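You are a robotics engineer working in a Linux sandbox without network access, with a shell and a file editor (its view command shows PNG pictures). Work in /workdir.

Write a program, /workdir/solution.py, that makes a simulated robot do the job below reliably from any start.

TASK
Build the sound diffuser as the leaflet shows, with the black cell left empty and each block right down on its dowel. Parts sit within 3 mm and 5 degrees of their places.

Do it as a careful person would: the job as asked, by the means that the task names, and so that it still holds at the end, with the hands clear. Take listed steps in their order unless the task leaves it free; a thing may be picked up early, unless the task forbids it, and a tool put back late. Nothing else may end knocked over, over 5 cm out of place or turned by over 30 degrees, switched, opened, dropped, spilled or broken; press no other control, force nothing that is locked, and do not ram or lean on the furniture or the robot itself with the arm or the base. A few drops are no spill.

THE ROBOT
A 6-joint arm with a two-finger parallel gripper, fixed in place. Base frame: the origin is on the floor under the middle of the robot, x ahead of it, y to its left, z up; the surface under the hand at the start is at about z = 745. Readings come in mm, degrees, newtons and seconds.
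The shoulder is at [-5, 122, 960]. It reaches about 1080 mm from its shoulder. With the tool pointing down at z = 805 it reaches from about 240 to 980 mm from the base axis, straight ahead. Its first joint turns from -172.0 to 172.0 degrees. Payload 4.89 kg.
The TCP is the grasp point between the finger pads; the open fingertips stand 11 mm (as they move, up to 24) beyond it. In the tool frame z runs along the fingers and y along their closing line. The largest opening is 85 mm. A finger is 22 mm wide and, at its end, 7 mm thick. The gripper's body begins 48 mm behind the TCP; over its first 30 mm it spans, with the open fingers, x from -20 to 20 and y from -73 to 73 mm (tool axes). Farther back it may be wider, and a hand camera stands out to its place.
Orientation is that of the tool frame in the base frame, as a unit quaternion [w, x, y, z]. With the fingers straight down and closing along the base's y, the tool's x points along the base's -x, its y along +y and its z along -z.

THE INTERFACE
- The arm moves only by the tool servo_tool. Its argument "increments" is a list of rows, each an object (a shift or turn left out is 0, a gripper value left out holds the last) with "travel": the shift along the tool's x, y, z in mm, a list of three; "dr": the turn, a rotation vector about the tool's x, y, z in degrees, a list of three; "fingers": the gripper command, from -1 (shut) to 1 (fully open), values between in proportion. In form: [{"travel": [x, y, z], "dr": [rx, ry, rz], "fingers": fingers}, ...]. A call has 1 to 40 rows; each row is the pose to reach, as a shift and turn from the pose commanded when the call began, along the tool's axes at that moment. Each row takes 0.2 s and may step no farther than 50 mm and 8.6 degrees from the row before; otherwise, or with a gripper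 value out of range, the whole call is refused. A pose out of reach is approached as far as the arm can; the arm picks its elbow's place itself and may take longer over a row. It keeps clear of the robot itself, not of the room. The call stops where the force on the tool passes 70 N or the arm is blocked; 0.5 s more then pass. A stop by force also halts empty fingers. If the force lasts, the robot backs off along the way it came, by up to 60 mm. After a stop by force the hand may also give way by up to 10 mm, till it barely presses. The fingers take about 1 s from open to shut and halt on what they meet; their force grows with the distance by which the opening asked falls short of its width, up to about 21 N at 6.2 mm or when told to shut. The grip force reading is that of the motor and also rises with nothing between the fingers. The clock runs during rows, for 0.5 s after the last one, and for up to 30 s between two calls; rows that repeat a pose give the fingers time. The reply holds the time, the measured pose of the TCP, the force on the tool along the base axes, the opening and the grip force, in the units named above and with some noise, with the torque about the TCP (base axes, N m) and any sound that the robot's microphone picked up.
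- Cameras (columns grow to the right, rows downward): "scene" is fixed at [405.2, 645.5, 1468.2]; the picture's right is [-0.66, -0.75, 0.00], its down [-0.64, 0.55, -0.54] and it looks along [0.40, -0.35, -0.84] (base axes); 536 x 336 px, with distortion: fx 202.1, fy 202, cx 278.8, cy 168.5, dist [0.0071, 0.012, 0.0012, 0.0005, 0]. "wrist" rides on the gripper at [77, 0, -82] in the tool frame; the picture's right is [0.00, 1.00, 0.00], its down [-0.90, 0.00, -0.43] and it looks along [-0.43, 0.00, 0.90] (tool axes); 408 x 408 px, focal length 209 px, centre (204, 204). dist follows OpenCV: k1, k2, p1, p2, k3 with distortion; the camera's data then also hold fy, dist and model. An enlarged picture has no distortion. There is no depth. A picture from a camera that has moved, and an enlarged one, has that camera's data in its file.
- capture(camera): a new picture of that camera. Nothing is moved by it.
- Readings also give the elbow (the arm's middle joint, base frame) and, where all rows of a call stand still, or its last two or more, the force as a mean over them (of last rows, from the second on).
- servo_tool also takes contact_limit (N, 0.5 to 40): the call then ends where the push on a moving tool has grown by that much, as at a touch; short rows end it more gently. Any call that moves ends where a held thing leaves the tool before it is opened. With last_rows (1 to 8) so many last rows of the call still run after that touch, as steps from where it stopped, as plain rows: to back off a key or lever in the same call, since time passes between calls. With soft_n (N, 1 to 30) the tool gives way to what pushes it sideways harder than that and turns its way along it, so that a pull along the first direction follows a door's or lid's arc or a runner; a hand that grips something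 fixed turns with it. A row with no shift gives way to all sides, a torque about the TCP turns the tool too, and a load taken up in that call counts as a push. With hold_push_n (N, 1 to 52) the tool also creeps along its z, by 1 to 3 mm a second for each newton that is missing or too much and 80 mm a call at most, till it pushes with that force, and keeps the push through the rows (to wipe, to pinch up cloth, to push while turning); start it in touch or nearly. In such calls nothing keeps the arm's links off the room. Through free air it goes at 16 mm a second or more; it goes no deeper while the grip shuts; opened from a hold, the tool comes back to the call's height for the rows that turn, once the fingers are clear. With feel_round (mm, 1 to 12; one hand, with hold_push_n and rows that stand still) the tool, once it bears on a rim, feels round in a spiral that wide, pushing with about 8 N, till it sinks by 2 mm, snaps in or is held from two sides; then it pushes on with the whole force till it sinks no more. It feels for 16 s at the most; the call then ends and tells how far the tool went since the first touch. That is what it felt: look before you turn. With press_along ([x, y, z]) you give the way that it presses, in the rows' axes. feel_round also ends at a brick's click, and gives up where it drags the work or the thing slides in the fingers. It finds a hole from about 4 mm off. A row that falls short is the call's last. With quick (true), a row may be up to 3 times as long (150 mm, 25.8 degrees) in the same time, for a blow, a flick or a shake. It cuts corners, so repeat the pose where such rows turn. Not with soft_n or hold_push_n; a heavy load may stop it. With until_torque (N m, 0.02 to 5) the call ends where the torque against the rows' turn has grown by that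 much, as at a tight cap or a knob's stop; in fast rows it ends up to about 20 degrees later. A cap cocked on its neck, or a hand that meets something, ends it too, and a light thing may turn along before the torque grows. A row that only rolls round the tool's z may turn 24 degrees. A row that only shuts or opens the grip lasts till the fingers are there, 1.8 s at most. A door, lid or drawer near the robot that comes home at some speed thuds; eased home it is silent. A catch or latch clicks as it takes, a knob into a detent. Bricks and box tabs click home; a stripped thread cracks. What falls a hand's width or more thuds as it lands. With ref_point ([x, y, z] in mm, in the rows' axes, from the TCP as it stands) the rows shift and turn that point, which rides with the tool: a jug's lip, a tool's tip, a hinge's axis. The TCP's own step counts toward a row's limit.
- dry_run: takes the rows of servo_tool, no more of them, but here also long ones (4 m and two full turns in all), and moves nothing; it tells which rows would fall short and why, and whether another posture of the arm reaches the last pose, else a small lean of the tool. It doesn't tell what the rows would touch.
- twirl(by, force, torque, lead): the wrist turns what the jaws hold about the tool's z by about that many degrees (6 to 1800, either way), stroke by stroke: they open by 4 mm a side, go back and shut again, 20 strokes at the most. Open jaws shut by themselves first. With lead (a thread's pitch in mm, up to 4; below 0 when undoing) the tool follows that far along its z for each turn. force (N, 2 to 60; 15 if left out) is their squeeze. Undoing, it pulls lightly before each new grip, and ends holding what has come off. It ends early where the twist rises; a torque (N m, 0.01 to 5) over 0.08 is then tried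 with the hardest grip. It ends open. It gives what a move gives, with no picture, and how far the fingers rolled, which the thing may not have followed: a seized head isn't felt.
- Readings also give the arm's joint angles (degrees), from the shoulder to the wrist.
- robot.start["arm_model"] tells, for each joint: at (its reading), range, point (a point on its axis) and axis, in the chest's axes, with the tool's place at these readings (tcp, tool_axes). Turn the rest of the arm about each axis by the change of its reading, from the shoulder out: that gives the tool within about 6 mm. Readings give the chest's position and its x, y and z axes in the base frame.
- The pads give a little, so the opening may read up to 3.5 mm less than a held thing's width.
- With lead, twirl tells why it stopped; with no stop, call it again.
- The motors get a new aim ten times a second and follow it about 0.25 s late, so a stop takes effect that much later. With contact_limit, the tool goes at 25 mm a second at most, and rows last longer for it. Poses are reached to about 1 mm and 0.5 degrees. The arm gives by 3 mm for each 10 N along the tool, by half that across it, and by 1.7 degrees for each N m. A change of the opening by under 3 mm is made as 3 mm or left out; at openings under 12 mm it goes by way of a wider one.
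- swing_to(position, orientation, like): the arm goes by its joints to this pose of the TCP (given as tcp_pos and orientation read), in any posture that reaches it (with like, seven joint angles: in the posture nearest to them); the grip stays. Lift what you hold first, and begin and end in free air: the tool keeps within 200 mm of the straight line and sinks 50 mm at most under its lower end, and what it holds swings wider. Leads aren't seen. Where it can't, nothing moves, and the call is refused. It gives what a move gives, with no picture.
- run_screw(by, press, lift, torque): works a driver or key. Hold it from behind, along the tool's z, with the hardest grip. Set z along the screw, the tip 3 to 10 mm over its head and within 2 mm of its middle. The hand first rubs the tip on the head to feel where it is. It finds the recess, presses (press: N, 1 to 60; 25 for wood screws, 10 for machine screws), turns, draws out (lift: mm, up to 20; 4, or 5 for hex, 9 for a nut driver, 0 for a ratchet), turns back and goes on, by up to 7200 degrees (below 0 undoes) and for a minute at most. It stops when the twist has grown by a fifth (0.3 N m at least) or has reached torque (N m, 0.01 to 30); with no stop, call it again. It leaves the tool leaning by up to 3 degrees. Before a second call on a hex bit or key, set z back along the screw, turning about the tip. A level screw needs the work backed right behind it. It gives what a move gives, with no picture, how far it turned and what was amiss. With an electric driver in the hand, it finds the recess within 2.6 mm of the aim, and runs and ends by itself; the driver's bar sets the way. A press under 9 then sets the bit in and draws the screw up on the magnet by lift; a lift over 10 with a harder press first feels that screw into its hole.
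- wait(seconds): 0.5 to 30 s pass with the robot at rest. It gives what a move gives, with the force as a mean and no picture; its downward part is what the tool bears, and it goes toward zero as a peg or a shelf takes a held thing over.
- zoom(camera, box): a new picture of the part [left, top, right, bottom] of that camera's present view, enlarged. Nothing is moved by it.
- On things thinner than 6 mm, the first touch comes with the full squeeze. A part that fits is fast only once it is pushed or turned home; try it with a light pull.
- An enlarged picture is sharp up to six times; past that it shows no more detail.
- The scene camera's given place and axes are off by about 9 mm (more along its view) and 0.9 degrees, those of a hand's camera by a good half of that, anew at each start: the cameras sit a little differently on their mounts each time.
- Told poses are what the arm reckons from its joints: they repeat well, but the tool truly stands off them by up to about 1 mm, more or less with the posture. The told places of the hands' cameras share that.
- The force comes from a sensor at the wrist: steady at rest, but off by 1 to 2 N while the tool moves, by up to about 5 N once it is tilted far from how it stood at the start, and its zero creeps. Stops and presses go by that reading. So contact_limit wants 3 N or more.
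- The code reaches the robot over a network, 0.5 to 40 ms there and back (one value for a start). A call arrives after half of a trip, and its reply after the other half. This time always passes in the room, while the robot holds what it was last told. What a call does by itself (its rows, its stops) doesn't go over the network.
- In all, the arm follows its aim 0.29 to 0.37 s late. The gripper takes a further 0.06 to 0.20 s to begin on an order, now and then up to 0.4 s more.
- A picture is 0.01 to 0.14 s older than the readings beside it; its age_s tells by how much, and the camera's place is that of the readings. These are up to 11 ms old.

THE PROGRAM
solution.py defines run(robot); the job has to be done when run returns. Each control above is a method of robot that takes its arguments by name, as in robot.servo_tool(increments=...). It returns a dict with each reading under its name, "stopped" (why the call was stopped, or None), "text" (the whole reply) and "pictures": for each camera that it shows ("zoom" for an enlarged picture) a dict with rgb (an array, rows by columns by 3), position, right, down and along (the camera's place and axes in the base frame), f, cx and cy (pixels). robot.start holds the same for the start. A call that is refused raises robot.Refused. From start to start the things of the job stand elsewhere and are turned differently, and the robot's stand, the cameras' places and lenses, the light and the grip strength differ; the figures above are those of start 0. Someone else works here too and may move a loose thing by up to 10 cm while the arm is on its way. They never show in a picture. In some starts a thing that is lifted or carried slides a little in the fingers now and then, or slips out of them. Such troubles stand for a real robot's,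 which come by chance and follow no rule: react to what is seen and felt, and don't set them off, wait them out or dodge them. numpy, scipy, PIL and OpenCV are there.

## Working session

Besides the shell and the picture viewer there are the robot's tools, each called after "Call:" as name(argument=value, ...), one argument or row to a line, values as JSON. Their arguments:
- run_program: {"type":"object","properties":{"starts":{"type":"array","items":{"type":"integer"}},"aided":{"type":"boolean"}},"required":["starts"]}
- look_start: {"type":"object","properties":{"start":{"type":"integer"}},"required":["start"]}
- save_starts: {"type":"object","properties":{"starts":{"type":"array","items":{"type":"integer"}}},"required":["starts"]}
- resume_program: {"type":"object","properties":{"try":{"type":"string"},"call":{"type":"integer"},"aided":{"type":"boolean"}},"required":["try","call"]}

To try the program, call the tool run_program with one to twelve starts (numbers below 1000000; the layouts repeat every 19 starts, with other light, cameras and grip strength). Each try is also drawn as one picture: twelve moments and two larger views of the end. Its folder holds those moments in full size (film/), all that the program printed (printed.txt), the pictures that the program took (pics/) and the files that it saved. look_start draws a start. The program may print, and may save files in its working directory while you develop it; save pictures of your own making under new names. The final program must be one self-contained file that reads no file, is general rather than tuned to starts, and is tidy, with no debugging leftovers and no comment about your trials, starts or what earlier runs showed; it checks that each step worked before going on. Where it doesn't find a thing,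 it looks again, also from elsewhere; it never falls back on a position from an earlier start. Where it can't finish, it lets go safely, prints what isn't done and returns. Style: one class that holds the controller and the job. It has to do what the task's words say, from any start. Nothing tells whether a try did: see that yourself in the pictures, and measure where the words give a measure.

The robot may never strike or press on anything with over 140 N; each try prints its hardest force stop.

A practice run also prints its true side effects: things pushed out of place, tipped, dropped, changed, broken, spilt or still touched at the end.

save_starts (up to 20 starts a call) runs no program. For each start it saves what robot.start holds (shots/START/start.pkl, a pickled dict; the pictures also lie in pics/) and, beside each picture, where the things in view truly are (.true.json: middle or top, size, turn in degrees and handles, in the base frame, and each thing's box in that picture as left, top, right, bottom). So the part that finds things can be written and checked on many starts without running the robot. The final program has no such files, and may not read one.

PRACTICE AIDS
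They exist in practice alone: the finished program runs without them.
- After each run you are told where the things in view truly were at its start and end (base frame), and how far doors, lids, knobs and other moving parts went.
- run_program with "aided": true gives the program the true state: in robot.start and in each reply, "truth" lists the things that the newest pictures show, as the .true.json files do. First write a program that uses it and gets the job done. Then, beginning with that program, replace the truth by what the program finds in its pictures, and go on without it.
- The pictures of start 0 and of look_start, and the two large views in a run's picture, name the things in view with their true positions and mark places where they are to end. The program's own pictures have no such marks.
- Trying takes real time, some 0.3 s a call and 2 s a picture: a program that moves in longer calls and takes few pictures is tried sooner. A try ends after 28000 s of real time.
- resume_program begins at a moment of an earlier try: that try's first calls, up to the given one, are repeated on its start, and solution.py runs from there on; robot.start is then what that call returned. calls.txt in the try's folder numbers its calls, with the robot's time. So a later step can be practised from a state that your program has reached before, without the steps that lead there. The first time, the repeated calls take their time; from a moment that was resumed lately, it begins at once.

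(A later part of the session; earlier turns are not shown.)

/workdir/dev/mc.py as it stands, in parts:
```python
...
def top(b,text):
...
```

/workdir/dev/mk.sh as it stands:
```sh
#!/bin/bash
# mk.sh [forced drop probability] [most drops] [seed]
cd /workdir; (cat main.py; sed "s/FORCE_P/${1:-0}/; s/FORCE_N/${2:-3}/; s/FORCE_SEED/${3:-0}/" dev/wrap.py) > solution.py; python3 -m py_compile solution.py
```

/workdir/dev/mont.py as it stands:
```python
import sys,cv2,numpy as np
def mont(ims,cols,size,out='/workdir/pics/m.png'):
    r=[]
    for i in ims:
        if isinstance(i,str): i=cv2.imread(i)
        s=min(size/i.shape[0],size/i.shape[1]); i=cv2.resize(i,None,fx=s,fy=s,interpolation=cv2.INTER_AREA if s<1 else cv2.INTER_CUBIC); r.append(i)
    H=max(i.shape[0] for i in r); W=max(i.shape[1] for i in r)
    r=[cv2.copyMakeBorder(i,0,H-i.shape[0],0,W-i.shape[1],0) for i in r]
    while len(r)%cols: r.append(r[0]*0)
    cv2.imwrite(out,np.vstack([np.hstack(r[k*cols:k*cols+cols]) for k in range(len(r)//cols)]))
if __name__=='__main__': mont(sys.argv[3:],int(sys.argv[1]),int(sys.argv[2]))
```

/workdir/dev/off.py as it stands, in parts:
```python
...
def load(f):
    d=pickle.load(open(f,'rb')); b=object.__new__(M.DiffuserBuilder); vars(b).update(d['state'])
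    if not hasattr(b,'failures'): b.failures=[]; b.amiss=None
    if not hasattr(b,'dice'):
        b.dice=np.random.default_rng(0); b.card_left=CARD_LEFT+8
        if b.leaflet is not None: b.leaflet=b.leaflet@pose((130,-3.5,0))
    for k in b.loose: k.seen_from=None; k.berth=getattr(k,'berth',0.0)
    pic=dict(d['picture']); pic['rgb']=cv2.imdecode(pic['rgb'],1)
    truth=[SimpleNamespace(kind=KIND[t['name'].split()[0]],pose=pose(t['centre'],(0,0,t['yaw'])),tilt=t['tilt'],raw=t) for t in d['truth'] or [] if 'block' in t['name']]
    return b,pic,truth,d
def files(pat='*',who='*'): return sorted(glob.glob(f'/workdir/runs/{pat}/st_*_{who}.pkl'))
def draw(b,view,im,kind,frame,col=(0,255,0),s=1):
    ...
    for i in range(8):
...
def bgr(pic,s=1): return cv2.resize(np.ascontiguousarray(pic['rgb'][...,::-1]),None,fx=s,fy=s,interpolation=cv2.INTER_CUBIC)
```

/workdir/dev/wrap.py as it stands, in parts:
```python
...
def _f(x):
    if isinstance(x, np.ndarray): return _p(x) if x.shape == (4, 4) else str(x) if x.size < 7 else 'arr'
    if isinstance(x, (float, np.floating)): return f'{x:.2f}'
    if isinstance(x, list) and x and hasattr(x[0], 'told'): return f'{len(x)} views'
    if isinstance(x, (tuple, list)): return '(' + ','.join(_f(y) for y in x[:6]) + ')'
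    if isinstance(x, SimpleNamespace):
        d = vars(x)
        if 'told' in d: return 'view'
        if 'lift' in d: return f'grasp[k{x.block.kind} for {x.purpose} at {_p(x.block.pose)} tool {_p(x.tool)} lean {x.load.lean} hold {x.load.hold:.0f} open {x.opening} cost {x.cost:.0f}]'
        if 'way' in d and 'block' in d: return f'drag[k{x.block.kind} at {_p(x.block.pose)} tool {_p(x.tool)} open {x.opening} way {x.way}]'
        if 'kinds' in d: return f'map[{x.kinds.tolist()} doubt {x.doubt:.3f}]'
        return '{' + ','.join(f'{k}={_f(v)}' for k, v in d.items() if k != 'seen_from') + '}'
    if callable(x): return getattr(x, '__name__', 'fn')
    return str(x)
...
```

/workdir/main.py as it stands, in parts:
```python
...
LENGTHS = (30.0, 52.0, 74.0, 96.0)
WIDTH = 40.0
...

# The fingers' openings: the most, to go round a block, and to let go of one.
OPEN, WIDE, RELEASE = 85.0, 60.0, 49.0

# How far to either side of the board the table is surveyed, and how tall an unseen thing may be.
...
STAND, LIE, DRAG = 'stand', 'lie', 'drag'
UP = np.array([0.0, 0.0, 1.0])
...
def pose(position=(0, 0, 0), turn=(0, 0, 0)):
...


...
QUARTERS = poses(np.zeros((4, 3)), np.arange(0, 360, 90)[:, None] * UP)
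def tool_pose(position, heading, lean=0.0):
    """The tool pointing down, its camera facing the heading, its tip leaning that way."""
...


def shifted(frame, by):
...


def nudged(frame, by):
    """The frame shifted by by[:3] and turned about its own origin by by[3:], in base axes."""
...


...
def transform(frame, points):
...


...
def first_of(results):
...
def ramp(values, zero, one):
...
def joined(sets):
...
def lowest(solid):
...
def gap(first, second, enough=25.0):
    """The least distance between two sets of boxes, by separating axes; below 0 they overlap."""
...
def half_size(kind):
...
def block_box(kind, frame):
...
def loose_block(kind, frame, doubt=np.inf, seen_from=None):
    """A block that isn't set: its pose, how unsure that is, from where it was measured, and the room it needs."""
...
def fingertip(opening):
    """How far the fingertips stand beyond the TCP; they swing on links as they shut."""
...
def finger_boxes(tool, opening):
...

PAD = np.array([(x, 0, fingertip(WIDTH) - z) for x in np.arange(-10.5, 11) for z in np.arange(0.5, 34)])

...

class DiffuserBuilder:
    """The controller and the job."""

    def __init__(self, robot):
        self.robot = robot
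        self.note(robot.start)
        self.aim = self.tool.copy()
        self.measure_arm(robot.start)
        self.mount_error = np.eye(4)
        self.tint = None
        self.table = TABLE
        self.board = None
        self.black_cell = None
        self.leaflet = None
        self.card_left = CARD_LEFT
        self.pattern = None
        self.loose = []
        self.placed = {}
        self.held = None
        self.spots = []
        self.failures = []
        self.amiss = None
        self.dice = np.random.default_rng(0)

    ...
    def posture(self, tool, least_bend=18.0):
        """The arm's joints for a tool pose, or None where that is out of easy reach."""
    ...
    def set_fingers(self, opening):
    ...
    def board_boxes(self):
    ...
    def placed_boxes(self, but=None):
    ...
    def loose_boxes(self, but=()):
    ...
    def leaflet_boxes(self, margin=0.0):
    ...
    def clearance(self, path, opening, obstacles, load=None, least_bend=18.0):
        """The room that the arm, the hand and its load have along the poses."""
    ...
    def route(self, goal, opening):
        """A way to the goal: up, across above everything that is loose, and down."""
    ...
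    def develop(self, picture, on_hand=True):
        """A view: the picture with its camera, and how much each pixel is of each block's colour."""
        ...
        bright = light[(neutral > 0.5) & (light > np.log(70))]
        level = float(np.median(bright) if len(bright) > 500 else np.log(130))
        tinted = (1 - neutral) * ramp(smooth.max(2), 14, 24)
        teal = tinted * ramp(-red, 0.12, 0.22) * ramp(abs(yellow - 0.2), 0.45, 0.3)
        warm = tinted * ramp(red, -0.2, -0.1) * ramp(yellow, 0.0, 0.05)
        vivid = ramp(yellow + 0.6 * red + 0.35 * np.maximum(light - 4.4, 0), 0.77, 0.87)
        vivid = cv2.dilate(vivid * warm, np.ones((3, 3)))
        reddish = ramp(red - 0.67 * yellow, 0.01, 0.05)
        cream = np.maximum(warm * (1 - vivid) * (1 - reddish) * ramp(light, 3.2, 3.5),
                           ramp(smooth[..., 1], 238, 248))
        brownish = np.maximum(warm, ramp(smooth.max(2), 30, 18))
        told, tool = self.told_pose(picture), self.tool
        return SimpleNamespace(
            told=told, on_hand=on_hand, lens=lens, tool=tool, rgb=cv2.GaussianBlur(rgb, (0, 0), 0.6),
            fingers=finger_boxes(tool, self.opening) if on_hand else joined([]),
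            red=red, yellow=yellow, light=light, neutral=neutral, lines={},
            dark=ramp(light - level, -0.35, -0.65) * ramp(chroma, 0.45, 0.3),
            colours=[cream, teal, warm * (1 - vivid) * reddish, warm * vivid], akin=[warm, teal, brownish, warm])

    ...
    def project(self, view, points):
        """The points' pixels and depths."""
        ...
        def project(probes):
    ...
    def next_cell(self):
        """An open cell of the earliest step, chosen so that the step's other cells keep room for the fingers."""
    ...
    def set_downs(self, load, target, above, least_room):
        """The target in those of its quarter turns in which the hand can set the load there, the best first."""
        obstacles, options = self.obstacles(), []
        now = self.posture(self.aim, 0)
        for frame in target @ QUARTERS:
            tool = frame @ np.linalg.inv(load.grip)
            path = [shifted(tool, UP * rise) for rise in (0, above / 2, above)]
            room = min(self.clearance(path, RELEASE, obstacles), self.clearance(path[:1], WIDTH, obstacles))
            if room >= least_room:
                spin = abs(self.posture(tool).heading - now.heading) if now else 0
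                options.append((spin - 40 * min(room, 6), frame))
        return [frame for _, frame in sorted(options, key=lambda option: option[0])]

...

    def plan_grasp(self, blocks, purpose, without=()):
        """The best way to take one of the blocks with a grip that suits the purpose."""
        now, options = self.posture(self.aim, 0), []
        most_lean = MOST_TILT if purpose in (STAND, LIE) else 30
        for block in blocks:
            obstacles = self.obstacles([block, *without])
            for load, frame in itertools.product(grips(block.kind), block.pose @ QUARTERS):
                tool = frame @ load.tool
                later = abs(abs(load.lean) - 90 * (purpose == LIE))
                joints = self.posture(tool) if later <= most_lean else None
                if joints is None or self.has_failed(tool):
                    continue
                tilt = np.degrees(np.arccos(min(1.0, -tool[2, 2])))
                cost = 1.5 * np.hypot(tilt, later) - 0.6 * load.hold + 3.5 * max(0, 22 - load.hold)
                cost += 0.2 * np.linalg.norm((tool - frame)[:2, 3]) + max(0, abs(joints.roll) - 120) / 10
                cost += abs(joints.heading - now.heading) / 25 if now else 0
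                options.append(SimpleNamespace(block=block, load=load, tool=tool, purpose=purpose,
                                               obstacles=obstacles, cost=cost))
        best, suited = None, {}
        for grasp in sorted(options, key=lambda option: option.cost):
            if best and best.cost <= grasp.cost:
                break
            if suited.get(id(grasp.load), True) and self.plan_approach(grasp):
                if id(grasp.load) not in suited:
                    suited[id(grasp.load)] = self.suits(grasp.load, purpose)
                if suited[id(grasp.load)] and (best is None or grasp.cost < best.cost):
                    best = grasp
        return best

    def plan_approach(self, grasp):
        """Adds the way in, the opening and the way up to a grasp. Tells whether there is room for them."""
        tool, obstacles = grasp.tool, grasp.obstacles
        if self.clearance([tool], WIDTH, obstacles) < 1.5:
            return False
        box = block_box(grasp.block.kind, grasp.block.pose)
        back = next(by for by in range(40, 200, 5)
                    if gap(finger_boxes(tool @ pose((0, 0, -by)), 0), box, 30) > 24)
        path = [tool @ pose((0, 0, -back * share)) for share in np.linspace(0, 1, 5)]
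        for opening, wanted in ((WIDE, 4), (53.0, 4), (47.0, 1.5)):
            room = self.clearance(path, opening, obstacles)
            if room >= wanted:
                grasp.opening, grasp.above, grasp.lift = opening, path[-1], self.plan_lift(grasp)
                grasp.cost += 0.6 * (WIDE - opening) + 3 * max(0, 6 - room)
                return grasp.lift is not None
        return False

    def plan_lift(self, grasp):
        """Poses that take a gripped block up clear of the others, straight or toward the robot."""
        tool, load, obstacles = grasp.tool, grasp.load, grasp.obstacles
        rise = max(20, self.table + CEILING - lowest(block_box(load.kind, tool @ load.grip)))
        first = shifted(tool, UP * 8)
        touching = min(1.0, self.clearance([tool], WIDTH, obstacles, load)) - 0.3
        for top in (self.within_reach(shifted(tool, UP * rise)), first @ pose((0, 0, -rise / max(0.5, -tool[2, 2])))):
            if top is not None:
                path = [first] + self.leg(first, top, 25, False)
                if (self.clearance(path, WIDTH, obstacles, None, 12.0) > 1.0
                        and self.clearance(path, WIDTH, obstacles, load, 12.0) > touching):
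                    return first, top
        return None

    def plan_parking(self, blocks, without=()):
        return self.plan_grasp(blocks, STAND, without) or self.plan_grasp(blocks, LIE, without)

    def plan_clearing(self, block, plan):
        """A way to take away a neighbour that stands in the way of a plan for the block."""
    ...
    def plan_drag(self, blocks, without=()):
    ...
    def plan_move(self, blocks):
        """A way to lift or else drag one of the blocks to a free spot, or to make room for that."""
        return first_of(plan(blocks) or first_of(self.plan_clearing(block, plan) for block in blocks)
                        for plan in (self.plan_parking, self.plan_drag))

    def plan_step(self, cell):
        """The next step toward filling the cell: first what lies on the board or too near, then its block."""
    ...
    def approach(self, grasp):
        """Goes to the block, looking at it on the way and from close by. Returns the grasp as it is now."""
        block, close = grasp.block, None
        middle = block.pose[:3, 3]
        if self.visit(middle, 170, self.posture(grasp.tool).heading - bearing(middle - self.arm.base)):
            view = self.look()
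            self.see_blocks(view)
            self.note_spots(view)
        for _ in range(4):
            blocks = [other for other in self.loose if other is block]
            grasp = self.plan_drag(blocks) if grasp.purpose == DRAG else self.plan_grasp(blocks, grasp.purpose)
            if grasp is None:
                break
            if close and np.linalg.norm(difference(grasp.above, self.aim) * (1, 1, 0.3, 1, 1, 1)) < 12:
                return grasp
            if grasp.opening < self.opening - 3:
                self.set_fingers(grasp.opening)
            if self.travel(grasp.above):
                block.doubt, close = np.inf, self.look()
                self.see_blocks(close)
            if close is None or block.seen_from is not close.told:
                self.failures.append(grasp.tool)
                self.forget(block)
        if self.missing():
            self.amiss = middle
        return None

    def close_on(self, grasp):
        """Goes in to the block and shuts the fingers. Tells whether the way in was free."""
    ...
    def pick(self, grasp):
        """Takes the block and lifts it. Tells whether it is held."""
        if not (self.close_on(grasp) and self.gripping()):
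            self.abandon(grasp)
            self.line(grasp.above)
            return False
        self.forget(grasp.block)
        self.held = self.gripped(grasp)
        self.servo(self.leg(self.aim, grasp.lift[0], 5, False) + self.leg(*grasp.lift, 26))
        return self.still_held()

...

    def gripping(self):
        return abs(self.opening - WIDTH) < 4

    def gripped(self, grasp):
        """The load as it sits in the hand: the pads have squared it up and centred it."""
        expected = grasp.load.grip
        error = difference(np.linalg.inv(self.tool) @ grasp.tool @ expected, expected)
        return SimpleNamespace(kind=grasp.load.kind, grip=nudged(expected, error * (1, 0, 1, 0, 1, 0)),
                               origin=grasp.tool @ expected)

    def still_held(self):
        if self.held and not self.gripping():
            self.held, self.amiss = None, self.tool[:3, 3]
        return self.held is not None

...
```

```bash
cd /workdir; python3 - <<'E'
s=open('main.py').read()
old="""        cream = np.maximum(warm * (1 - vivid) * (1 - reddish) * ramp(light, 3.2, 3.5),
                           ramp(smooth[..., 1], 238, 248))
"""
new="""        overexposed = ramp(smooth[..., 1] / max(210.0, float(np.percentile(smooth[..., 1], 99.8))), 0.93, 0.97)
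        cream = np.maximum(warm * (1 - vivid) * (1 - reddish) * ramp(light, 3.2, 3.5), overexposed)
"""
assert old in s
open('main.py','w').write(s.replace(old,new))
E
cd dev; OMP_NUM_THREADS=1 python3 cr3.py | awk '{print $1, "fp", $16, "miss", $19}' | tr '\n' ';'; cat why.py; cat mc.py
cat > cr.py <<'E'
from off import *
fs=files('026_start420420','look_round')[-4:]
rows=[]
for f in fs:
    b,pic,truth,d=load(f); v=b.develop(pic)
    s=3; im=bgr(pic,s); k=b.loose[-1]
    im2=im.copy(); draw(b,v,im2,k.kind,k.pose,s=s)
    p=np.int32(b.project(v,k.pose[:3,3])[0]*s); p=np.clip(p,200,im.shape[0]-200)
    rows.append(np.vstack([x[p[1]-200:p[1]+200,p[0]-200:p[0]+200] for x in (im,im2)]))
print(np.linalg.inv(b.board)@k.pose, b.placed)
cv2.imwrite('/workdir/pics/m.png',np.hstack(rows))
E
OMP_NUM_THREADS=1 python3 cr.py
```

```text
900017 fp 0.000 miss 0.000;777001 fp 0.000 miss 0.001;420420 fp 0.000 miss 0.002;315006 fp 0.003 miss 0.013;128 fp 0.000 miss 0.000;133 fp 0.000 miss 0.000;130 fp 0.000 miss 0.000;129 fp 0.000 miss 0.000;126 fp 0.000 miss 0.000;120 fp 0.000 miss 0.000;119 fp 0.000 miss 0.000;118 fp 0.000 miss 0.000;117 fp 0.000 miss 0.000;116 fp 0.000 miss 0.000;115 fp 0.000 miss 0.000;114 fp 0.000 miss 0.001;113 fp 0.000 miss 0.000;112 fp 0.000 miss 0.001;111 fp 0.000 miss 0.001;110 fp 0.000 miss 0.000;5 fp 0.000 miss 0.037;106 fp 0.000 miss 0.000;109 fp 0.000 miss 0.001;108 fp 0.001 miss 0.000;107 fp 0.000 miss 0.017;105 fp 0.000 miss 0.000;104 fp 0.000 miss 0.000;103 fp 0.000 miss 0.000;102 fp 0.002 miss 0.000;101 fp 0.000 miss 0.000;100 fp 0.000 miss 0.000;9 fp 0.000 miss 0.000;8 fp 0.000 miss 0.000;7 fp 0.001 miss 0.000;6 fp 0.000 miss 0.000;2 fp 0.000 miss 0.000;16 fp 0.000 miss 0.000;15 fp 0.000 miss 0.000;17 fp 0.000 miss 0.001;14 fp 0.000 miss 0.002;10 fp 0.001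 miss 0.000;4 fp 0.000 miss 0.000;13 fp 0.000 miss 0.002;12 fp 0.000 miss 0.014;from off import *
b,pic,truth,d=load('../runs/020_start128/st_232_look_round.pkl')
blk=[k for k in b.loose if k.kind==1][0]
obst=b.obstacles([blk]); box=block_box(1,blk.pose)
P=list(b.pinches(blk,obst)); print(len(P))
for p in P[:12]: print(p.tool[:3,3],bearing(-p.tool[:3,0]),np.degrees(np.arccos(-p.tool[2,2])),p.opening,hold_on(1,np.linalg.inv(blk.pose)@p.tool))
table = cv2.convexHull(np.float32([point[:2] for point in b.spots + [blk.pose[:3, 3]]]))
touching, shares = min(3.0, gap(box, obst)) - 0.5, np.linspace(0.1, 1, 7)
inward = bearing(b.arm.base - blk.pose[:3, 3]); print('touch',touching,gap(box,obst))
for length, turn in itertools.product((60, 110, 170), sorted(range(-180, 180, 30), key=abs)):
    way = transform(pose(turn=(0, 0, inward + turn)), (length, 0, 0))
    moved = loose_block(1, shifted(blk.pose, way))
    swept = joined(block_box(1, shifted(blk.pose, way * share)) for share in shares)
    print(length,turn,way.round(),'in',cv2.pointPolygonTest(table, moved.pose[:2, 3].tolist(), True).__round__(),'swept %.1f'%gap(swept,obst),'pinch',[round(b.clearance([shifted(p.tool, way * share) for share in shares], p.opening, obst),1) for p in P[:5]],'park',bool(b.plan_parking([moved],[blk])))
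"""mc.py n: can a fallen block be brought home? plans only, from logged states"""
from off import *
from multiprocessing import Pool
import time
FS=[f for f in files('01[1-7]*','insert')]
DRAW=[]
def top(b,text):
    im=np.full((600,600,3),200,np.uint8); c=b.board[:2,3]
    P=lambda p:np.int32((np.array(p)[...,:2]-c)*(.6,-.6)+300)
    def box(fr,h,col):
        q=P(transform(fr,np.array(list(itertools.product((-1,1),repeat=3)))*h[:3])); cv2.fillConvexPoly(im,cv2.convexHull(q),col)
    for s in b.spots: cv2.circle(im,tuple(P(s).tolist()),2,(0,150,0),-1)
    for fr,h in zip(*b.leaflet_boxes()): box(fr,h,(255,255,255))
    for fr,h in zip(*b.board_boxes()): box(fr,h,(90,90,90))
    C=((180,255,255),(200,200,0),(40,40,160),(0,150,255))
    for cell,k in b.placed.items(): box(b.seat(cell,k),half_size(k),C[k])
    for k in b.loose:
        box(k.pose,half_size(k.kind),C[k.kind])
        if k.pose[2,2]<.9: cv2.circle(im,tuple(P(transform(k.pose,(0,0,-LENGTHS[k.kind]/2))).tolist()),4,(0,0,0),-1)
    for r in(20,420,860): cv2.circle(im,tuple(P(b.arm.base).tolist()),int(r*.6),(0,0,255),1)
    cv2.putText(im,text,(5,20),0,.6,(0,0,0)); return im
def one(seed):
    rng=np.random.default_rng(seed); f=FS[rng.integers(len(FS))]
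    b,pic,truth,d=load(f); load_=b.held; b.held=None; kind=load_.kind
    if any(abs(k.pose[2,2]-1)>.01 for k in b.loose): return None
    o=load_.origin[:3,3]; share=0 if rng.random()<.6 else rng.random()
    for _ in range(200):
        a=rng.uniform(0,2*np.pi); p=o+(b.board[:3,3]-o)*share+rng.uniform(10,140)*np.array([np.cos(a),np.sin(a),0])
        mode=rng.choice(3,p=[.2,.7,.1])
        fr=pose((p[0],p[1],b.table+(20 if mode==1 else LENGTHS[kind]/2)),(0,0,rng.uniform(0,360)))@pose(turn=(0,90*mode,0))
        if gap(block_box(kind,fr),b.obstacles())>0: break
    else: return None
    # only this block is left of its kind
    for t in b.placed: pass
    others=[k for k in b.loose if k.kind==kind]
    for k in others:
        c=b.next_cell()
        if len(b.open_cells(kind))>1: b.placed[c]=kind
        b.forget(k)
    blk=loose_block(kind,fr,1); b.loose.append(blk); cell=b.next_cell(); steps=[]; t=time.time()
    def park_only(target,rise): 
        goal=shifted(target,UP*rise)@np.linalg.inv(b.held.grip)
        if b.route(goal,WIDTH) is None: steps.append('noroute'); return False
        b.aim=b.tool=goal; return True
    b.hold_over=park_only; b.lower=lambda *a:True; b.let_go=lambda:setattr(b,'held',None)
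    ok=False
    for i in range(7):
        if DRAW: DRAW.append(top(b,f'{seed} step {i}'))
        g=b.plan_step(cell)
        if g is None: steps.append('NONE'); break
        if g.purpose==DRAG:
            steps.append('drag%s/tilt %.0f/open %d/z %d'%(g.way[:2].round(),np.degrees(np.arccos(-g.tool[2,2])),g.opening,g.tool[2,3]-b.table))
            if b.route(g.tool@pose((0,0,-60)),g.opening) is None: steps.append('noway'); break
            g.block.pose=shifted(g.block.pose,g.way); b.aim=b.tool=b.within_reach(shifted(g.tool,g.way+UP*120)); continue
        if b.route(g.above,g.opening) is None: steps.append('noway'); b.failures.append(g.tool); continue
        steps.append(f'{"own" if g.block.kind==kind else "k%d"%g.block.kind}:{g.purpose if g.purpose!=cell else "cell"}/{g.load.lean}/{g.load.hold:.0f}')
        b.forget(g.block); b.held=SimpleNamespace(kind=g.block.kind,grip=g.load.grip,origin=g.tool@g.load.grip); b.aim=b.tool=g.lift[1]
        if g.purpose==cell:
            ok=park_only(b.seatings(b.held,cell,.6)[0],b.entry_height(cell)+HOVER)
            if ok: break
        b.park(g.purpose)
        if DRAW and b.loose: print('parked',b.loose[-1].pose[:3,3],b.loose[-1].pose[:3,2],'lying options',len(list(b.parkings(g.load,True))))
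        if b.held: steps.append('STUCK'); break
    card=transform(np.linalg.inv(b.leaflet),fr[:3,3]); 
    return ok,seed,f.split('/')[-2],kind,('stand','lie','upside')[mode],'r %.0f'%np.linalg.norm((fr[:3,3]-b.arm.base)[:2]),'axis %.0f'%((bearing(fr[:3,2])-bearing(fr[:3,3]-b.arm.base)+180)%360-180),'card',card[:2].round(),'%.0fs'%(time.time()-t),steps
if __name__=='__main__' and sys.argv[1]=='draw':
    from mont import mont
    ims=[]
    for a in sys.argv[2:]:
        DRAW[:]=[0]; print(*one(int(a))); ims+=(DRAW[1:3]+DRAW[1:2])[:2]
    mont(ims,4,450)
elif __name__=='__main__':
    R=[r for r in Pool(2).map(one,range(int(sys.argv[1])) if len(sys.argv)==2 else [int(a) for a in sys.argv[1:]],1) if r]
    print(len(R),'ok',sum(r[0] for r in R),'steps',Counter(len(r[-1]) for r in R if r[0]))
    for r in R:
        if not r[0] or len(r[-1])>3 or len(sys.argv)>2: print(*r)
[[  0.24  -0.79   0.56 -34.84]
 [ -0.97  -0.19   0.16 -22.5 ]
 [ -0.02  -0.58  -0.81  37.89]
 [  0.     0.     0.     1.  ]] {(0, 2): 0}
```

View /workdir/pics/m.png

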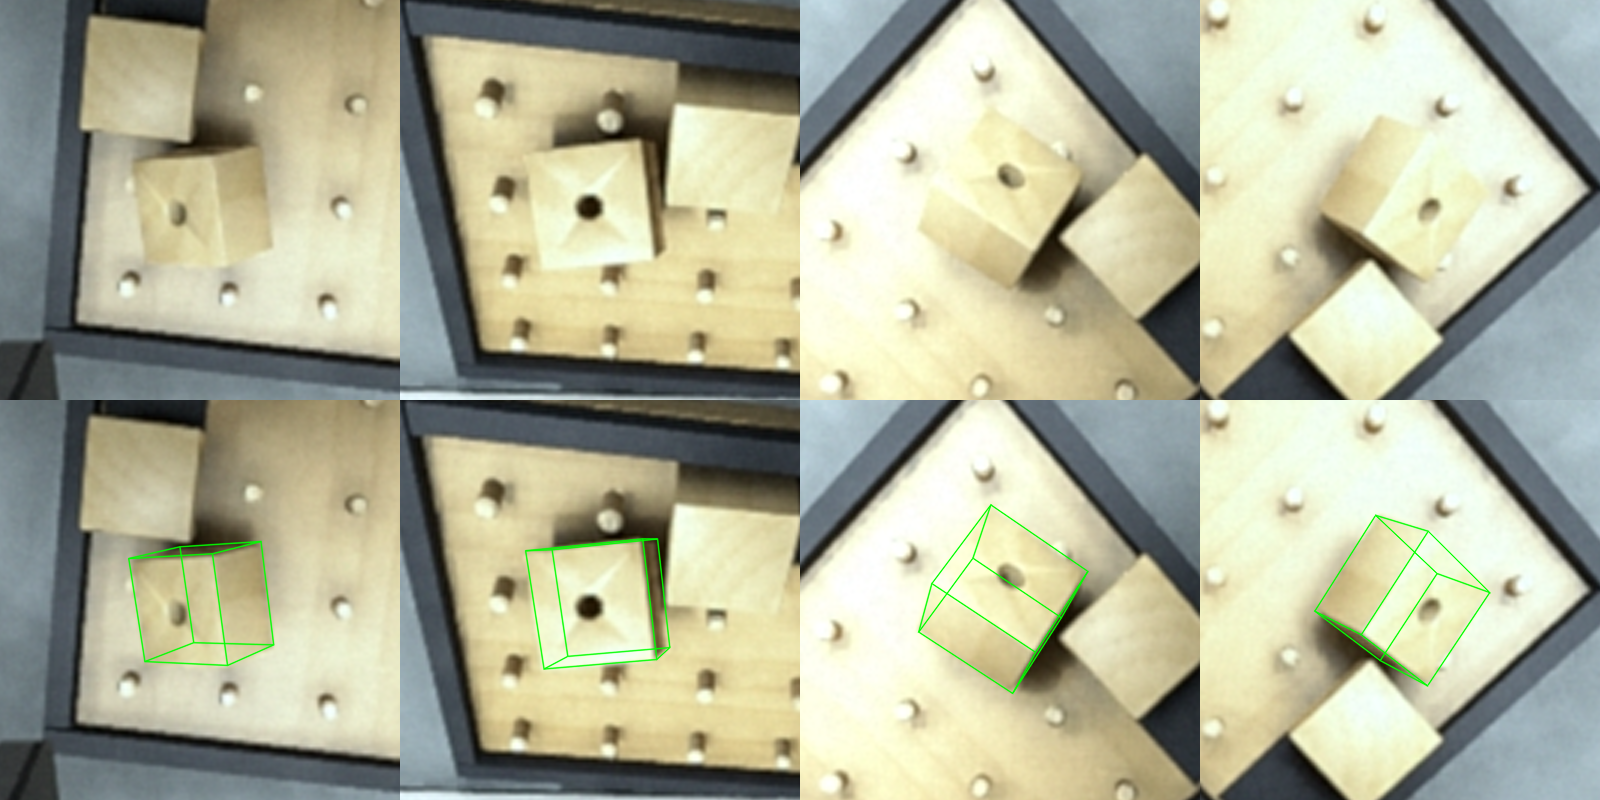

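```bash
cd /workdir/dev; cat > rest.py <<'E'
"""rest.py n: rest poses of blocks dropped on the board, from logged states -> rest.pkl"""
from off import *
from multiprocessing import Pool
FS=[f for f in files('01[1-7]*','insert')]
def one(seed):
    rng=np.random.default_rng(seed); f=FS[rng.integers(len(FS))]
    b,pic,truth,d=load(f); kind=b.held.kind
    if any(abs(k.pose[2,2]-1)>.01 for k in b.loose): return None
    obst=joined([b.board_boxes(),b.placed_boxes(),b.loose_boxes(),b.leaflet_boxes()])
    near=np.linalg.norm((obst[0][:,:3,3]-b.board[:3,3])[:,:2],axis=1)<330; obst=(obst[0][near],obst[1][near])
    p=transform(b.board,np.r_[rng.uniform(-95,95,2),190])
    fr=pose(p,(0,0,rng.uniform(0,360)))@pose(turn=rng.normal(size=3)*(12 if rng.random()<.4 else 90))
    ok=lambda fr: gap(block_box(kind,fr),obst,3)>=0 and lowest(block_box(kind,fr))>=b.table
    if not ok(fr): return None
    for st in (4,1,.25):
        while ok(shifted(fr,-UP*st)): fr=shifted(fr,-UP*st)
    mu=rng.uniform(.02,.3); idle=0
    for i in range(5000):
        s=rng.choice((1.5,.5,.15)); n=rng.normal(size=6)*s*(1,1,1,2.5,2.5,2.5); n[2]=-abs(n[2])*rng.random()
        if rng.random()<.05: n[2]=.1; cand=shifted(fr,UP*.1)
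        elif n[2]>-mu*np.hypot(*n[:2])*.5: continue
        else: cand=nudged(fr,n)
        if ok(cand): fr=cand
    return seed,f,kind,fr
if __name__=='__main__':
    R=[r for r in Pool(2).map(one,range(int(sys.argv[1])),4) if r]; pickle.dump(R,open('rest.pkl','wb')); print(len(R))
    print(np.histogram([np.degrees(np.arccos(r[3][2,2])) for r in R],range(0,181,15))[0])
E
cat > mc3.py <<'E'
"""mc3.py [seeds]: is there a first move for each rest pose of rest.pkl?"""
from off import *
from multiprocessing import Pool
import time
R=pickle.load(open('rest.pkl','rb'))
def state(r):
    seed,f,kind,fr=r; b,pic,truth,d=load(f); b.held=None
    blk=loose_block(kind,fr,1); b.loose.append(blk); return b,blk
def one(r):
    b,blk=state(r); t=time.time(); cell=b.next_cell()
    on=transform(np.linalg.inv(b.board),blk.pose[:3,3])
    g=b.plan_step(cell)
    if g is None: what='NONE'
    else:
        what=('own' if g.block is blk else 'other')+':'+(g.purpose if g.purpose!=cell else 'cell')
        if b.route(g.above,g.opening) is None: what+=' noway'
    return what,r[0],'k%d'%blk.kind,'placed',len(b.placed),on.round(),'axes z',blk.pose[2,:3].round(2),'%.0fs'%(time.time()-t)
if __name__=='__main__':
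    sel=[r for r in R if len(sys.argv)<2 or str(r[0]) in sys.argv]
    O=Pool(2).map(one,sel,2); print(Counter(o[0] for o in O))
    for o in O:
        if 'NONE' in o[0] or 'noway' in o[0] or len(sys.argv)>1: print(*o)
E
time OMP_NUM_THREADS=1 python3 rest.py 400; time OMP_NUM_THREADS=1 python3 mc3.py
```

```text
384
[77 32 16 12 15 92 81 18  9  3 10 19]
Counter({'own:stand': 197, 'own:lie': 91, 'other:cell': 60, 'NONE': 21, 'own:cell': 11, 'own:drag': 2, 'other:stand': 2})
NONE 24 k1 placed 6 [-45.  23.  46.] axes z [-0.01  0.86  0.51] 0s
NONE 60 k1 placed 7 [-125.  -84.   20.] axes z [-1. -0. -0.] 2s
NONE 61 k2 placed 9 [66. 22. 57.] axes z [-0.83  0.55 -0.13] 0s
NONE 65 k2 placed 8 [-23. -65.  54.] axes z [ 0.49  0.87 -0.05] 1s
NONE 74 k0 placed 3 [30. 40. 38.] axes z [ 0.5  -0.   -0.87] 0s
NONE 96 k1 placed 6 [76.  6. 46.] axes z [-0.79 -0.61  0.11] 0s
NONE 99 k1 placed 6 [-31.  28.  57.] axes z [ 0.56 -0.73 -0.4 ] 0s
NONE 102 k0 placed 3 [ 3. 64. 45.] axes z [-0.84 -0.31 -0.45] 0s
NONE 130 k1 placed 6 [-114.  -25.   37.] axes z [-0.86 -0.51 -0.04] 2s
NONE 140 k1 placed 7 [21. 28. 55.] axes z [ 0.18 -0.85  0.5 ] 1s
NONE 167 k2 placed 10 [21.  3. 75.] axes z [-0.7  -0.71  0.03] 1s
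NONE 169 k2 placed 11 [ 54. -16.  82.] axes z [-0.91 -0.41 -0.01] 0s
NONE 216 k0 placed 0 [ 42. -42.  30.] axes z [ 0.    0.01 -1.  ] 0s
NONE 246 k0 placed 0 [-41.  57.  43.] axes z [ 0.49 -0.87 -0.  ] 0s
NONE 254 k2 placed 9 [-6. 77. 47.] axes z [ 0.61 -0.79 -0.  ] 0s
NONE 259 k1 placed 5 [30. 17. 49.] axes z [-0.44 -0.83 -0.34] 0s
NONE 266 k3 placed 14 [ -1. 122.  20.] axes z [ 0. -1. -0.] 1s
NONE 267 k0 placed 2 [-2. 61. 38.] axes z [0.48 0.   0.88] 0s
NONE 299 k3 placed 14 [ -11. -115.   25.] axes z [ 0.09 -0.99  0.05] 1s
NONE 331 k0 placed 1 [-62. -39.  42.] axes z [ 0.25  0.32 -0.91] 1s
NONE 353 k3 placed 14 [-116.   56.   34.] axes z [ 0.61 -0.79 -0.05] 1s
real	1m19.041s
user	2m35.869s
sys	0m0.218s

real	1m7.448s
user	2m13.520s
sys	0m0.285s
```

```bash
cd /workdir; python3 - <<'E'
s=open('main.py').read()
def rep(old,new,n=1):
    global s
    assert s.count(old)==n,(old,s.count(old))
    s=s.replace(old,new)
a=s.index("PAD = np.array(["); b=s.index("class DiffuserBuilder")
s=s[:a]+'''PAD = np.array([(x, 0, -z) for x in np.arange(-10.5, 11) for z in np.arange(0.5, 34)])


def hold_on(kind, tool, width=WIDTH):
    """How deep the pads lie on a block on average, for a tool pose in the block's frame."""
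    return (abs(transform(tool, PAD + UP * fingertip(width))) < half_size(kind)).all(1).sum() / 22


def loads_of(kind, ways, least_hold):
    """Those ways to hold a block, each a tool pose, a lean and a width, in which just the pads touch it."""
    block = block_box(kind, np.eye(4))
    loads = [SimpleNamespace(kind=kind, tool=tool, grip=np.linalg.inv(tool), lean=lean, width=width,
                             hold=hold_on(kind, tool, width)) for tool, lean, width in ways]
    return [load for load in loads
            if load.hold >= least_hold and gap(finger_boxes(load.tool, load.width + 1), block) > 0]


@functools.lru_cache(None)
def grips(kind):
    """The firm holds on a block, across its width. With no lean the fingers point at its hole's end."""
    half, ways = half_size(kind), []
    for lean in range(-170, 181, 10):
        sin, cos = np.sin(np.radians(lean)), np.cos(np.radians(lean))
        pinches = [(0, 0, np.sign(cos) * (half[2] - depth + 10 * abs(cos) + 11.5 * abs(sin)))
                   for depth in ((32, 26, 19.5, 16) if kind else (22, 17.5, 14))]
        if abs(sin) > 0.6:
            pinches += [(np.sign(sin) * (depth - half[0] - 10 * abs(sin) - 11.5 * abs(cos)), 0, along)
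                        for depth in (28, 20, 14) for along in (0, 12 - half[2], half[2] - 12)]
        ways += [(tool_pose(pinch, 0, lean) @ pose((0, 0, 10 - fingertip(WIDTH))), lean, WIDTH) for pinch in pinches]
    return loads_of(kind, ways, 13.5)


@functools.lru_cache(None)
def nips(kind):
    """Holds for a block that is wedged in: on an edge or a corner, or across its length."""
    sides = [(0, lean, lean, WIDTH) for lean in range(-170, 181, 10)]
    if LENGTHS[kind] < OPEN - 8:
        sides += [(roll, lean, 90 + lean, LENGTHS[kind]) for roll in (-90, 90) for lean in range(-40, 41, 10)]
    ways = []
    for roll, turn, lean, width in sides:
        frame = pose(turn=(roll, 0, 0)) @ tool_pose((0, 0, 0), 0, turn)
        across, _, along = half_size(kind) @ abs(frame[:3, :3])
        for aside, depth in itertools.product(np.linspace(8 - across, across - 8, 5), (8, 11, 15, 20, 27)):
            ways.append((frame @ pose((aside, 0, depth - along - fingertip(width))), lean, width))
    return loads_of(kind, ways, 5.0)


'''+s[b:]
rep('''# The fingers' openings: the most, to go round a block, and to let go of one.
OPEN, WIDE, RELEASE = 85.0, 60.0, 49.0
''','''# The fingers' openings: the most, to go round a block, and by how much they open to let go of one.
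OPEN, WIDE, RELEASE = 85.0, 60.0, 9.0
''')
rep('''            room = min(self.clearance(path, RELEASE, obstacles), self.clearance(path[:1], WIDTH, obstacles))
''','''            room = min(self.clearance(path, load.width + RELEASE, obstacles),
                       self.clearance(path[:1], load.width, obstacles))
''')
rep('''    def plan_grasp(self, blocks, purpose, without=()):
        """The best way to take one of the blocks with a grip that suits the purpose."""''',
'''    def plan_grasp(self, blocks, purpose, without=(), holds=grips):
        """The best way to take one of the blocks with one of the holds that suits the purpose."""''')
rep("itertools.product(grips(block.kind), block.pose @ QUARTERS)","itertools.product(holds(block.kind), block.pose @ QUARTERS)")
rep('''purpose=purpose,
                                               obstacles=obstacles, cost=cost))''','''purpose=purpose,
                                               holds=holds, obstacles=obstacles, cost=cost))''')
rep('''        tool, obstacles = grasp.tool, grasp.obstacles
        if self.clearance([tool], WIDTH, obstacles) < 1.5:''','''        tool, width, obstacles = grasp.tool, grasp.load.width, grasp.obstacles
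        if self.clearance([tool], width, obstacles) < 1.5:''')
rep('''        for opening, wanted in ((WIDE, 4), (53.0, 4), (47.0, 1.5)):
            room = self.clearance(path, opening, obstacles)
''','''        for play, wanted in ((20, 4), (13, 4), (7, 1.5)):
            opening = min(OPEN, width + play)
            room = self.clearance(path, opening, obstacles)
''')
rep("grasp.cost += 0.6 * (WIDE - opening) + 3","grasp.cost += 0.6 * (20 - play) + 3")
rep("self.clearance([tool], WIDTH, obstacles, load)) - 0.3","self.clearance([tool], load.width, obstacles, load)) - 0.3")
rep('''                if (self.clearance(path, WIDTH, obstacles, None, 12.0) > 1.0
                        and self.clearance(path, WIDTH, obstacles, load, 12.0) > touching):''','''                if (self.clearance(path, load.width, obstacles, None, 12.0) > 1.0
                        and self.clearance(path, load.width, obstacles, load, 12.0) > touching):''')
rep('''    def plan_parking(self, blocks, without=()):
        return self.plan_grasp(blocks, STAND, without) or self.plan_grasp(blocks, LIE, without)
''','''    def plan_parking(self, blocks, without=(), holds=grips):
        return self.plan_grasp(blocks, STAND, without, holds) or self.plan_grasp(blocks, LIE, without, holds)
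''')
rep('''        """A way to lift or else drag one of the blocks to a free spot, or to make room for that."""
        return first_of(plan(blocks) or first_of(self.plan_clearing(block, plan) for block in blocks)
                        for plan in (self.plan_parking, self.plan_drag))''','''        """A way to lift, drag or else nip one of the blocks to a free spot, or to make room for that."""
        return first_of(plan(blocks) or first_of(self.plan_clearing(block, plan) for block in blocks)
                        for plan in (self.plan_parking, self.plan_drag,
                                     functools.partial(self.plan_parking, holds=nips)))''')
rep('''            grasp = self.plan_drag(blocks) if grasp.purpose == DRAG else self.plan_grasp(blocks, grasp.purpose)
''','''            grasp = (self.plan_drag(blocks) if grasp.purpose == DRAG
                     else self.plan_grasp(blocks, grasp.purpose, holds=grasp.holds))
''')
rep("if not (self.close_on(grasp) and self.gripping()):","if not (self.close_on(grasp) and self.gripping(grasp.load)):")
rep('''    def gripping(self):
        return abs(self.opening - WIDTH) < 4''','''    def gripping(self, load):
        return abs(self.opening - load.width) < 4''')
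rep('''        return SimpleNamespace(kind=grasp.load.kind, grip=nudged(expected, error * (1, 0, 1, 0, 1, 0)),
                               origin=grasp.tool @ expected)''','''        return SimpleNamespace(kind=grasp.load.kind, width=grasp.load.width, origin=grasp.tool @ expected,
                               grip=nudged(expected, error * (1, 0, 1, 0, 1, 0)))''')
rep("if self.held and not self.gripping():","if self.held and not self.gripping(self.held):")
rep('''        self.held = None
        self.set_fingers(RELEASE)
''','''        width, self.held = self.held.width, None
        self.set_fingers(width + RELEASE)
''')
open('main.py','w').write(s)
E
cd dev; sed -i "s/    for k in b.loose: k.seen_from=None/    if b.held is not None and not hasattr(b.held,'width'): b.held.width=40.0\n&/" off.py
sed -i "s/what=('own' if g.block is blk else 'other')+':'+(g.purpose if g.purpose!=cell else 'cell')/what=('own' if g.block is blk else 'other')+':'+(g.purpose if g.purpose!=cell else 'cell')+(' nip w%d hold %d'%(g.load.width,g.load.hold) if getattr(g,'holds',0) is nips else '')/; s/if 'NONE' in o\[0\] or/if 'NONE' in o[0] or 'nip' in o[0] or/; s/Counter(o\[0\] for/Counter(o[0].split(' w')[0] for/" mc3.py
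OMP_NUM_THREADS=1 python3 -c "
from off import *
print([len(grips(k)) for k in range(4)],[len(nips(k)) for k in range(4)])
b,pic,truth,d=load(files('026_start420420','look_round')[-1]); g=b.plan_step(b.next_cell()); print(g and (g.purpose,g.load.lean,g.load.hold,g.load.width,g.opening,g.tool))"
time OMP_NUM_THREADS=1 python3 mc3.py
```

```text
[214, 254, 246, 246] [918, 826, 746, 412]
('lie', 120, np.float64(9.909090909090908), 40.0, 60.0, array([[ -0.88,  -0.23,  -0.41, 736.33],
       [ -0.22,   0.97,  -0.08, 284.13],
       [  0.42,   0.02,  -0.91, 813.04],
       [  0.  ,   0.  ,   0.  ,   1.  ]]))
Counter({'own:stand': 197, 'own:lie': 91, 'other:cell': 60, 'own:lie nip': 14, 'own:cell': 11, 'own:stand nip': 4, 'NONE': 3, 'own:drag': 2, 'other:stand': 2})
own:lie nip w40 hold 10 24 k1 placed 6 [-45.  23.  46.] axes z [-0.01  0.86  0.51] 2s
own:lie nip w52 hold 24 60 k1 placed 7 [-125.  -84.   20.] axes z [-1. -0. -0.] 3s
own:lie nip w74 hold 22 61 k2 placed 9 [66. 22. 57.] axes z [-0.83  0.55 -0.13] 2s
own:stand nip w40 hold 7 65 k2 placed 8 [-23. -65.  54.] axes z [ 0.49  0.87 -0.05] 2s
own:lie nip w40 hold 5 74 k0 placed 3 [30. 40. 38.] axes z [ 0.5  -0.   -0.87] 1s
own:lie nip w52 hold 21 96 k1 placed 6 [76.  6. 46.] axes z [-0.79 -0.61  0.11] 2s
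own:lie nip w52 hold 15 99 k1 placed 6 [-31.  28.  57.] axes z [ 0.56 -0.73 -0.4 ] 2s
own:lie nip w30 hold 22 102 k0 placed 3 [ 3. 64. 45.] axes z [-0.84 -0.31 -0.45] 2s
own:lie nip w52 hold 21 130 k1 placed 6 [-114.  -25.   37.] axes z [-0.86 -0.51 -0.04] 3s
own:stand nip w40 hold 5 140 k1 placed 7 [21. 28. 55.] axes z [ 0.18 -0.85  0.5 ] 1s
NONE 167 k2 placed 10 [21.  3. 75.] axes z [-0.7  -0.71  0.03] 2s
own:stand nip w40 hold 6 169 k2 placed 11 [ 54. -16.  82.] axes z [-0.91 -0.41 -0.01] 2s
own:lie nip w40 hold 8 216 k0 placed 0 [ 42. -42.  30.] axes z [ 0.    0.01 -1.  ] 1s
own:lie nip w30 hold 22 246 k0 placed 0 [-41.  57.  43.] axes z [ 0.49 -0.87 -0.  ] 2s
own:lie nip w74 hold 22 254 k2 placed 9 [-6. 77. 47.] axes z [ 0.61 -0.79 -0.  ] 2s
own:lie nip w52 hold 10 259 k1 placed 5 [30. 17. 49.] axes z [-0.44 -0.83 -0.34] 1s
own:lie nip w40 hold 11 266 k3 placed 14 [ -1. 122.  20.] axes z [ 0. -1. -0.] 2s
own:stand nip w40 hold 13 267 k0 placed 2 [-2. 61. 38.] axes z [0.48 0.   0.88] 1s
NONE 299 k3 placed 14 [ -11. -115.   25.] axes z [ 0.09 -0.99  0.05] 2s
own:lie nip w40 hold 6 331 k0 placed 1 [-62. -39.  42.] axes z [ 0.25  0.32 -0.91] 2s
NONE 353 k3 placed 14 [-116.   56.   34.] axes z [ 0.61 -0.79 -0.05] 2s
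real	1m26.006s
user	2m50.421s
sys	0m0.295s
```

```bash
cd /workdir/dev; cat > why3.py <<'E'
from mc3 import *
from mc import top
from mont import mont
ims=[]
for r in R:
    if str(r[0]) not in sys.argv: continue
    b,blk=state(r); ims.append(top(b,str(r[0])))
    obst=b.obstacles([blk]); c=Counter(); best=-99
    for load,frame in itertools.product(nips(blk.kind),blk.pose@QUARTERS):
        tool=frame@load.tool
        if b.posture(tool) is None: c['reach']+=1; continue
        cl=b.clearance([tool],load.width,obst); best=max(best,cl)
        if cl<1.5: c['room']+=1; continue
        g=SimpleNamespace(block=blk,load=load,tool=tool,obstacles=obst,cost=0)
        if not b.plan_approach(g): c['lift' if hasattr(g,'lift') else 'approach']+=1; continue
        c['ok lean %d'%load.lean]+=1
    print(r[0],c,best,gap(block_box(blk.kind,blk.pose),obst))
mont(ims,3,500)
E
OMP_NUM_THREADS=1 python3 why3.py 167 299 353
```

```text
167 Counter({'reach': 2338, 'room': 646}) 0.5175108892000821 0.005642434151610587
299 Counter({'reach': 1426, 'room': 222}) -3.724577493248205 -1.9872456402596654
353 Counter({'reach': 1254, 'room': 394}) -0.39843736541628516 -2.2464036499776388
```

View /workdir/pics/m.png

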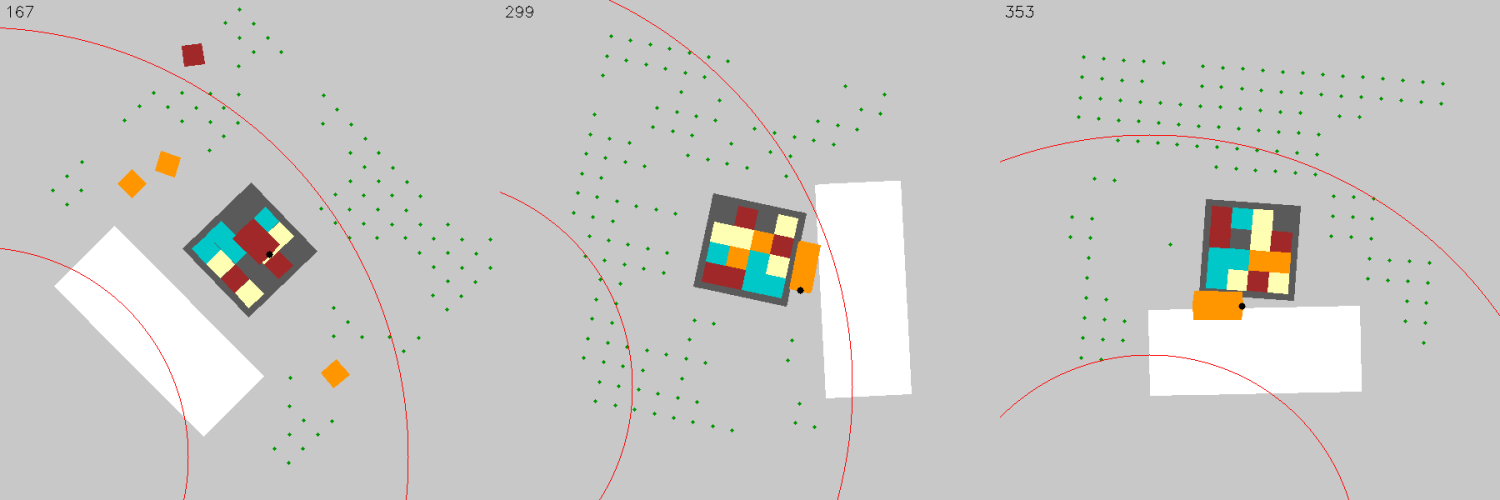

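```bash
cd /workdir/dev; cat res.py; ls ../runs/026_start420420/st_1*; sed -n '103,104p' ../runs/026_start420420/calls.txt
```

```text
"""res.py pickle [fixup code]: appends to solution.py a start from that logged state"""
import sys,pickle,base64
st=pickle.load(open(sys.argv[1],'rb'))['state']
open('/workdir/solution.py','a').write(f'''
def _init(self, robot):
    import base64
    vars(self).update(_pickle.loads(base64.b64decode({base64.b64encode(pickle.dumps(st))!r})))
    self.robot = robot
    for k in self.loose: k.seen_from = None; k.berth = getattr(k, 'berth', 0.0)
    {sys.argv[2] if len(sys.argv)>2 else "pass"}
DiffuserBuilder.__init__ = _init
DiffuserBuilder.prepare = lambda self: None
''')
../runs/026_start420420/st_101_look_round.pkl
../runs/026_start420420/st_103_look_round.pkl
../runs/026_start420420/st_105_look_round.pkl
../runs/026_start420420/st_107_look_round.pkl
../runs/026_start420420/st_109_look_round.pkl
../runs/026_start420420/st_111_look_round.pkl
103 218.9 s zoom
104 223.7 s servo_tool
```

```bash
cd /workdir/dev; sed -i "s/lean {x.load.lean} hold/lean {x.load.lean} w {x.load.width:.0f} {getattr(x, \"holds\", grips).__name__} hold/" wrap.py; ./mk.sh; OMP_NUM_THREADS=1 python3 res.py ../runs/026_start420420/st_111_look_round.pkl "robot.start['pictures']['wrist'] = robot.capture(camera='wrist')['pictures']['wrist']"; cat ev.sh
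```

```text
#!/bin/bash
# events of note in a run's log
grep -E "FORCED|left the tool|FLIP|find_fallen|look_round|park|drag|inspect_end|plan_move|regain|travel|GONE|lower.*False|is_seated.*False|check_board.*False|approach.*None|pick.*False|plan_step.*None|give_up|Error|card_left|survey|tilt [1-9][0-9]+$" $1/log.txt | sed -E 's/ +/ /g; s/cpu 0\.[0-9]//' | cut -c1-${2:-210}
```

Call:
resume_program(
  try="026_start420420",
  call=111,
  aided=true,
)

```text
start 420420: the program ran to its end; ended at 827 s after 288 calls; force stops 0; side effects: none; picture: runs/027_start420420/film.png
truly, at the start (base frame, mm): diffuser board middle [758.0, 303.0, 759.0], turned -91.0 degrees; short diffuser block middle [595.0, 418.0, 760.0], turned -29.0 degrees; short diffuser block middle [574.0, 209.0, 760.0], turned -119.0 degrees; medium diffuser block middle [729.0, 452.0, 771.0], turned -47.0 degrees; short diffuser block middle [704.0, 151.0, 760.0], turned -69.0 degrees; long diffuser block middle [804.0, 439.0, 782.0], turned -105.0 degrees; short diffuser block middle [810.0, 166.0, 760.0], turned 97.0 degrees; long diffuser block middle [644.0, 497.0, 782.0], turned -93.0 degrees; medium diffuser block middle [486.0, 125.0, 771.0], turned 47.0 degrees; medium diffuser block middle [723.0, 548.0, 771.0], turned -86.0 degrees; longest diffuser block middle [699.0, 50.0, 793.0], turned -97.0 degrees; medium diffuser block middle [791.0, 528.0, 771.0], turned 91.0 degrees; longest diffuser block middle [781.0, 98.0, 793.0], turned -95.0 degrees; long diffuser block middle [645.0, 588.0, 782.0], turned -142.0 degrees; long diffuser block middle [519.0, 25.0, 782.0], turned -179.0 degrees; longest diffuser block middle [783.0, 609.0, 793.0], turned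 -101.0 degrees
truly, at the end (base frame, mm): diffuser board middle [758.0, 303.0, 759.0], turned -91.0 degrees; short diffuser block middle [820.0, 282.0, 775.0], turned -90.0 degrees; short diffuser block middle [738.0, 324.0, 775.0], turned -1.0 degrees; medium diffuser block middle [778.0, 283.0, 786.0], turned 0.0 degrees; short diffuser block middle [697.0, 324.0, 775.0], turned -91.0 degrees; long diffuser block middle [820.0, 324.0, 797.0], turned -90.0 degrees; short diffuser block middle [821.0, 365.0, 775.0], turned 0.0 degrees; long diffuser block middle [738.0, 365.0, 797.0], turned -91.0 degrees; medium diffuser block middle [697.0, 283.0, 786.0], turned 89.0 degrees; medium diffuser block middle [778.0, 241.0, 786.0], turned 180.0 degrees; longest diffuser block middle [779.0, 324.0, 808.0], turned -1.0 degrees; medium diffuser block middle [819.0, 241.0, 786.0], turned 180.0 degrees; longest diffuser block middle [738.0, 283.0, 808.0], turned -90.0 degrees; long diffuser block middle [696.0, 242.0, 797.0], turned 180.0 degrees; long diffuser block middle [737.0, 242.0, 797.0], turned -91.0 degrees; longest diffuser block middle [780.0, 365.0, 808.0], turned 180.0 degrees
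The diffuser is built.
```

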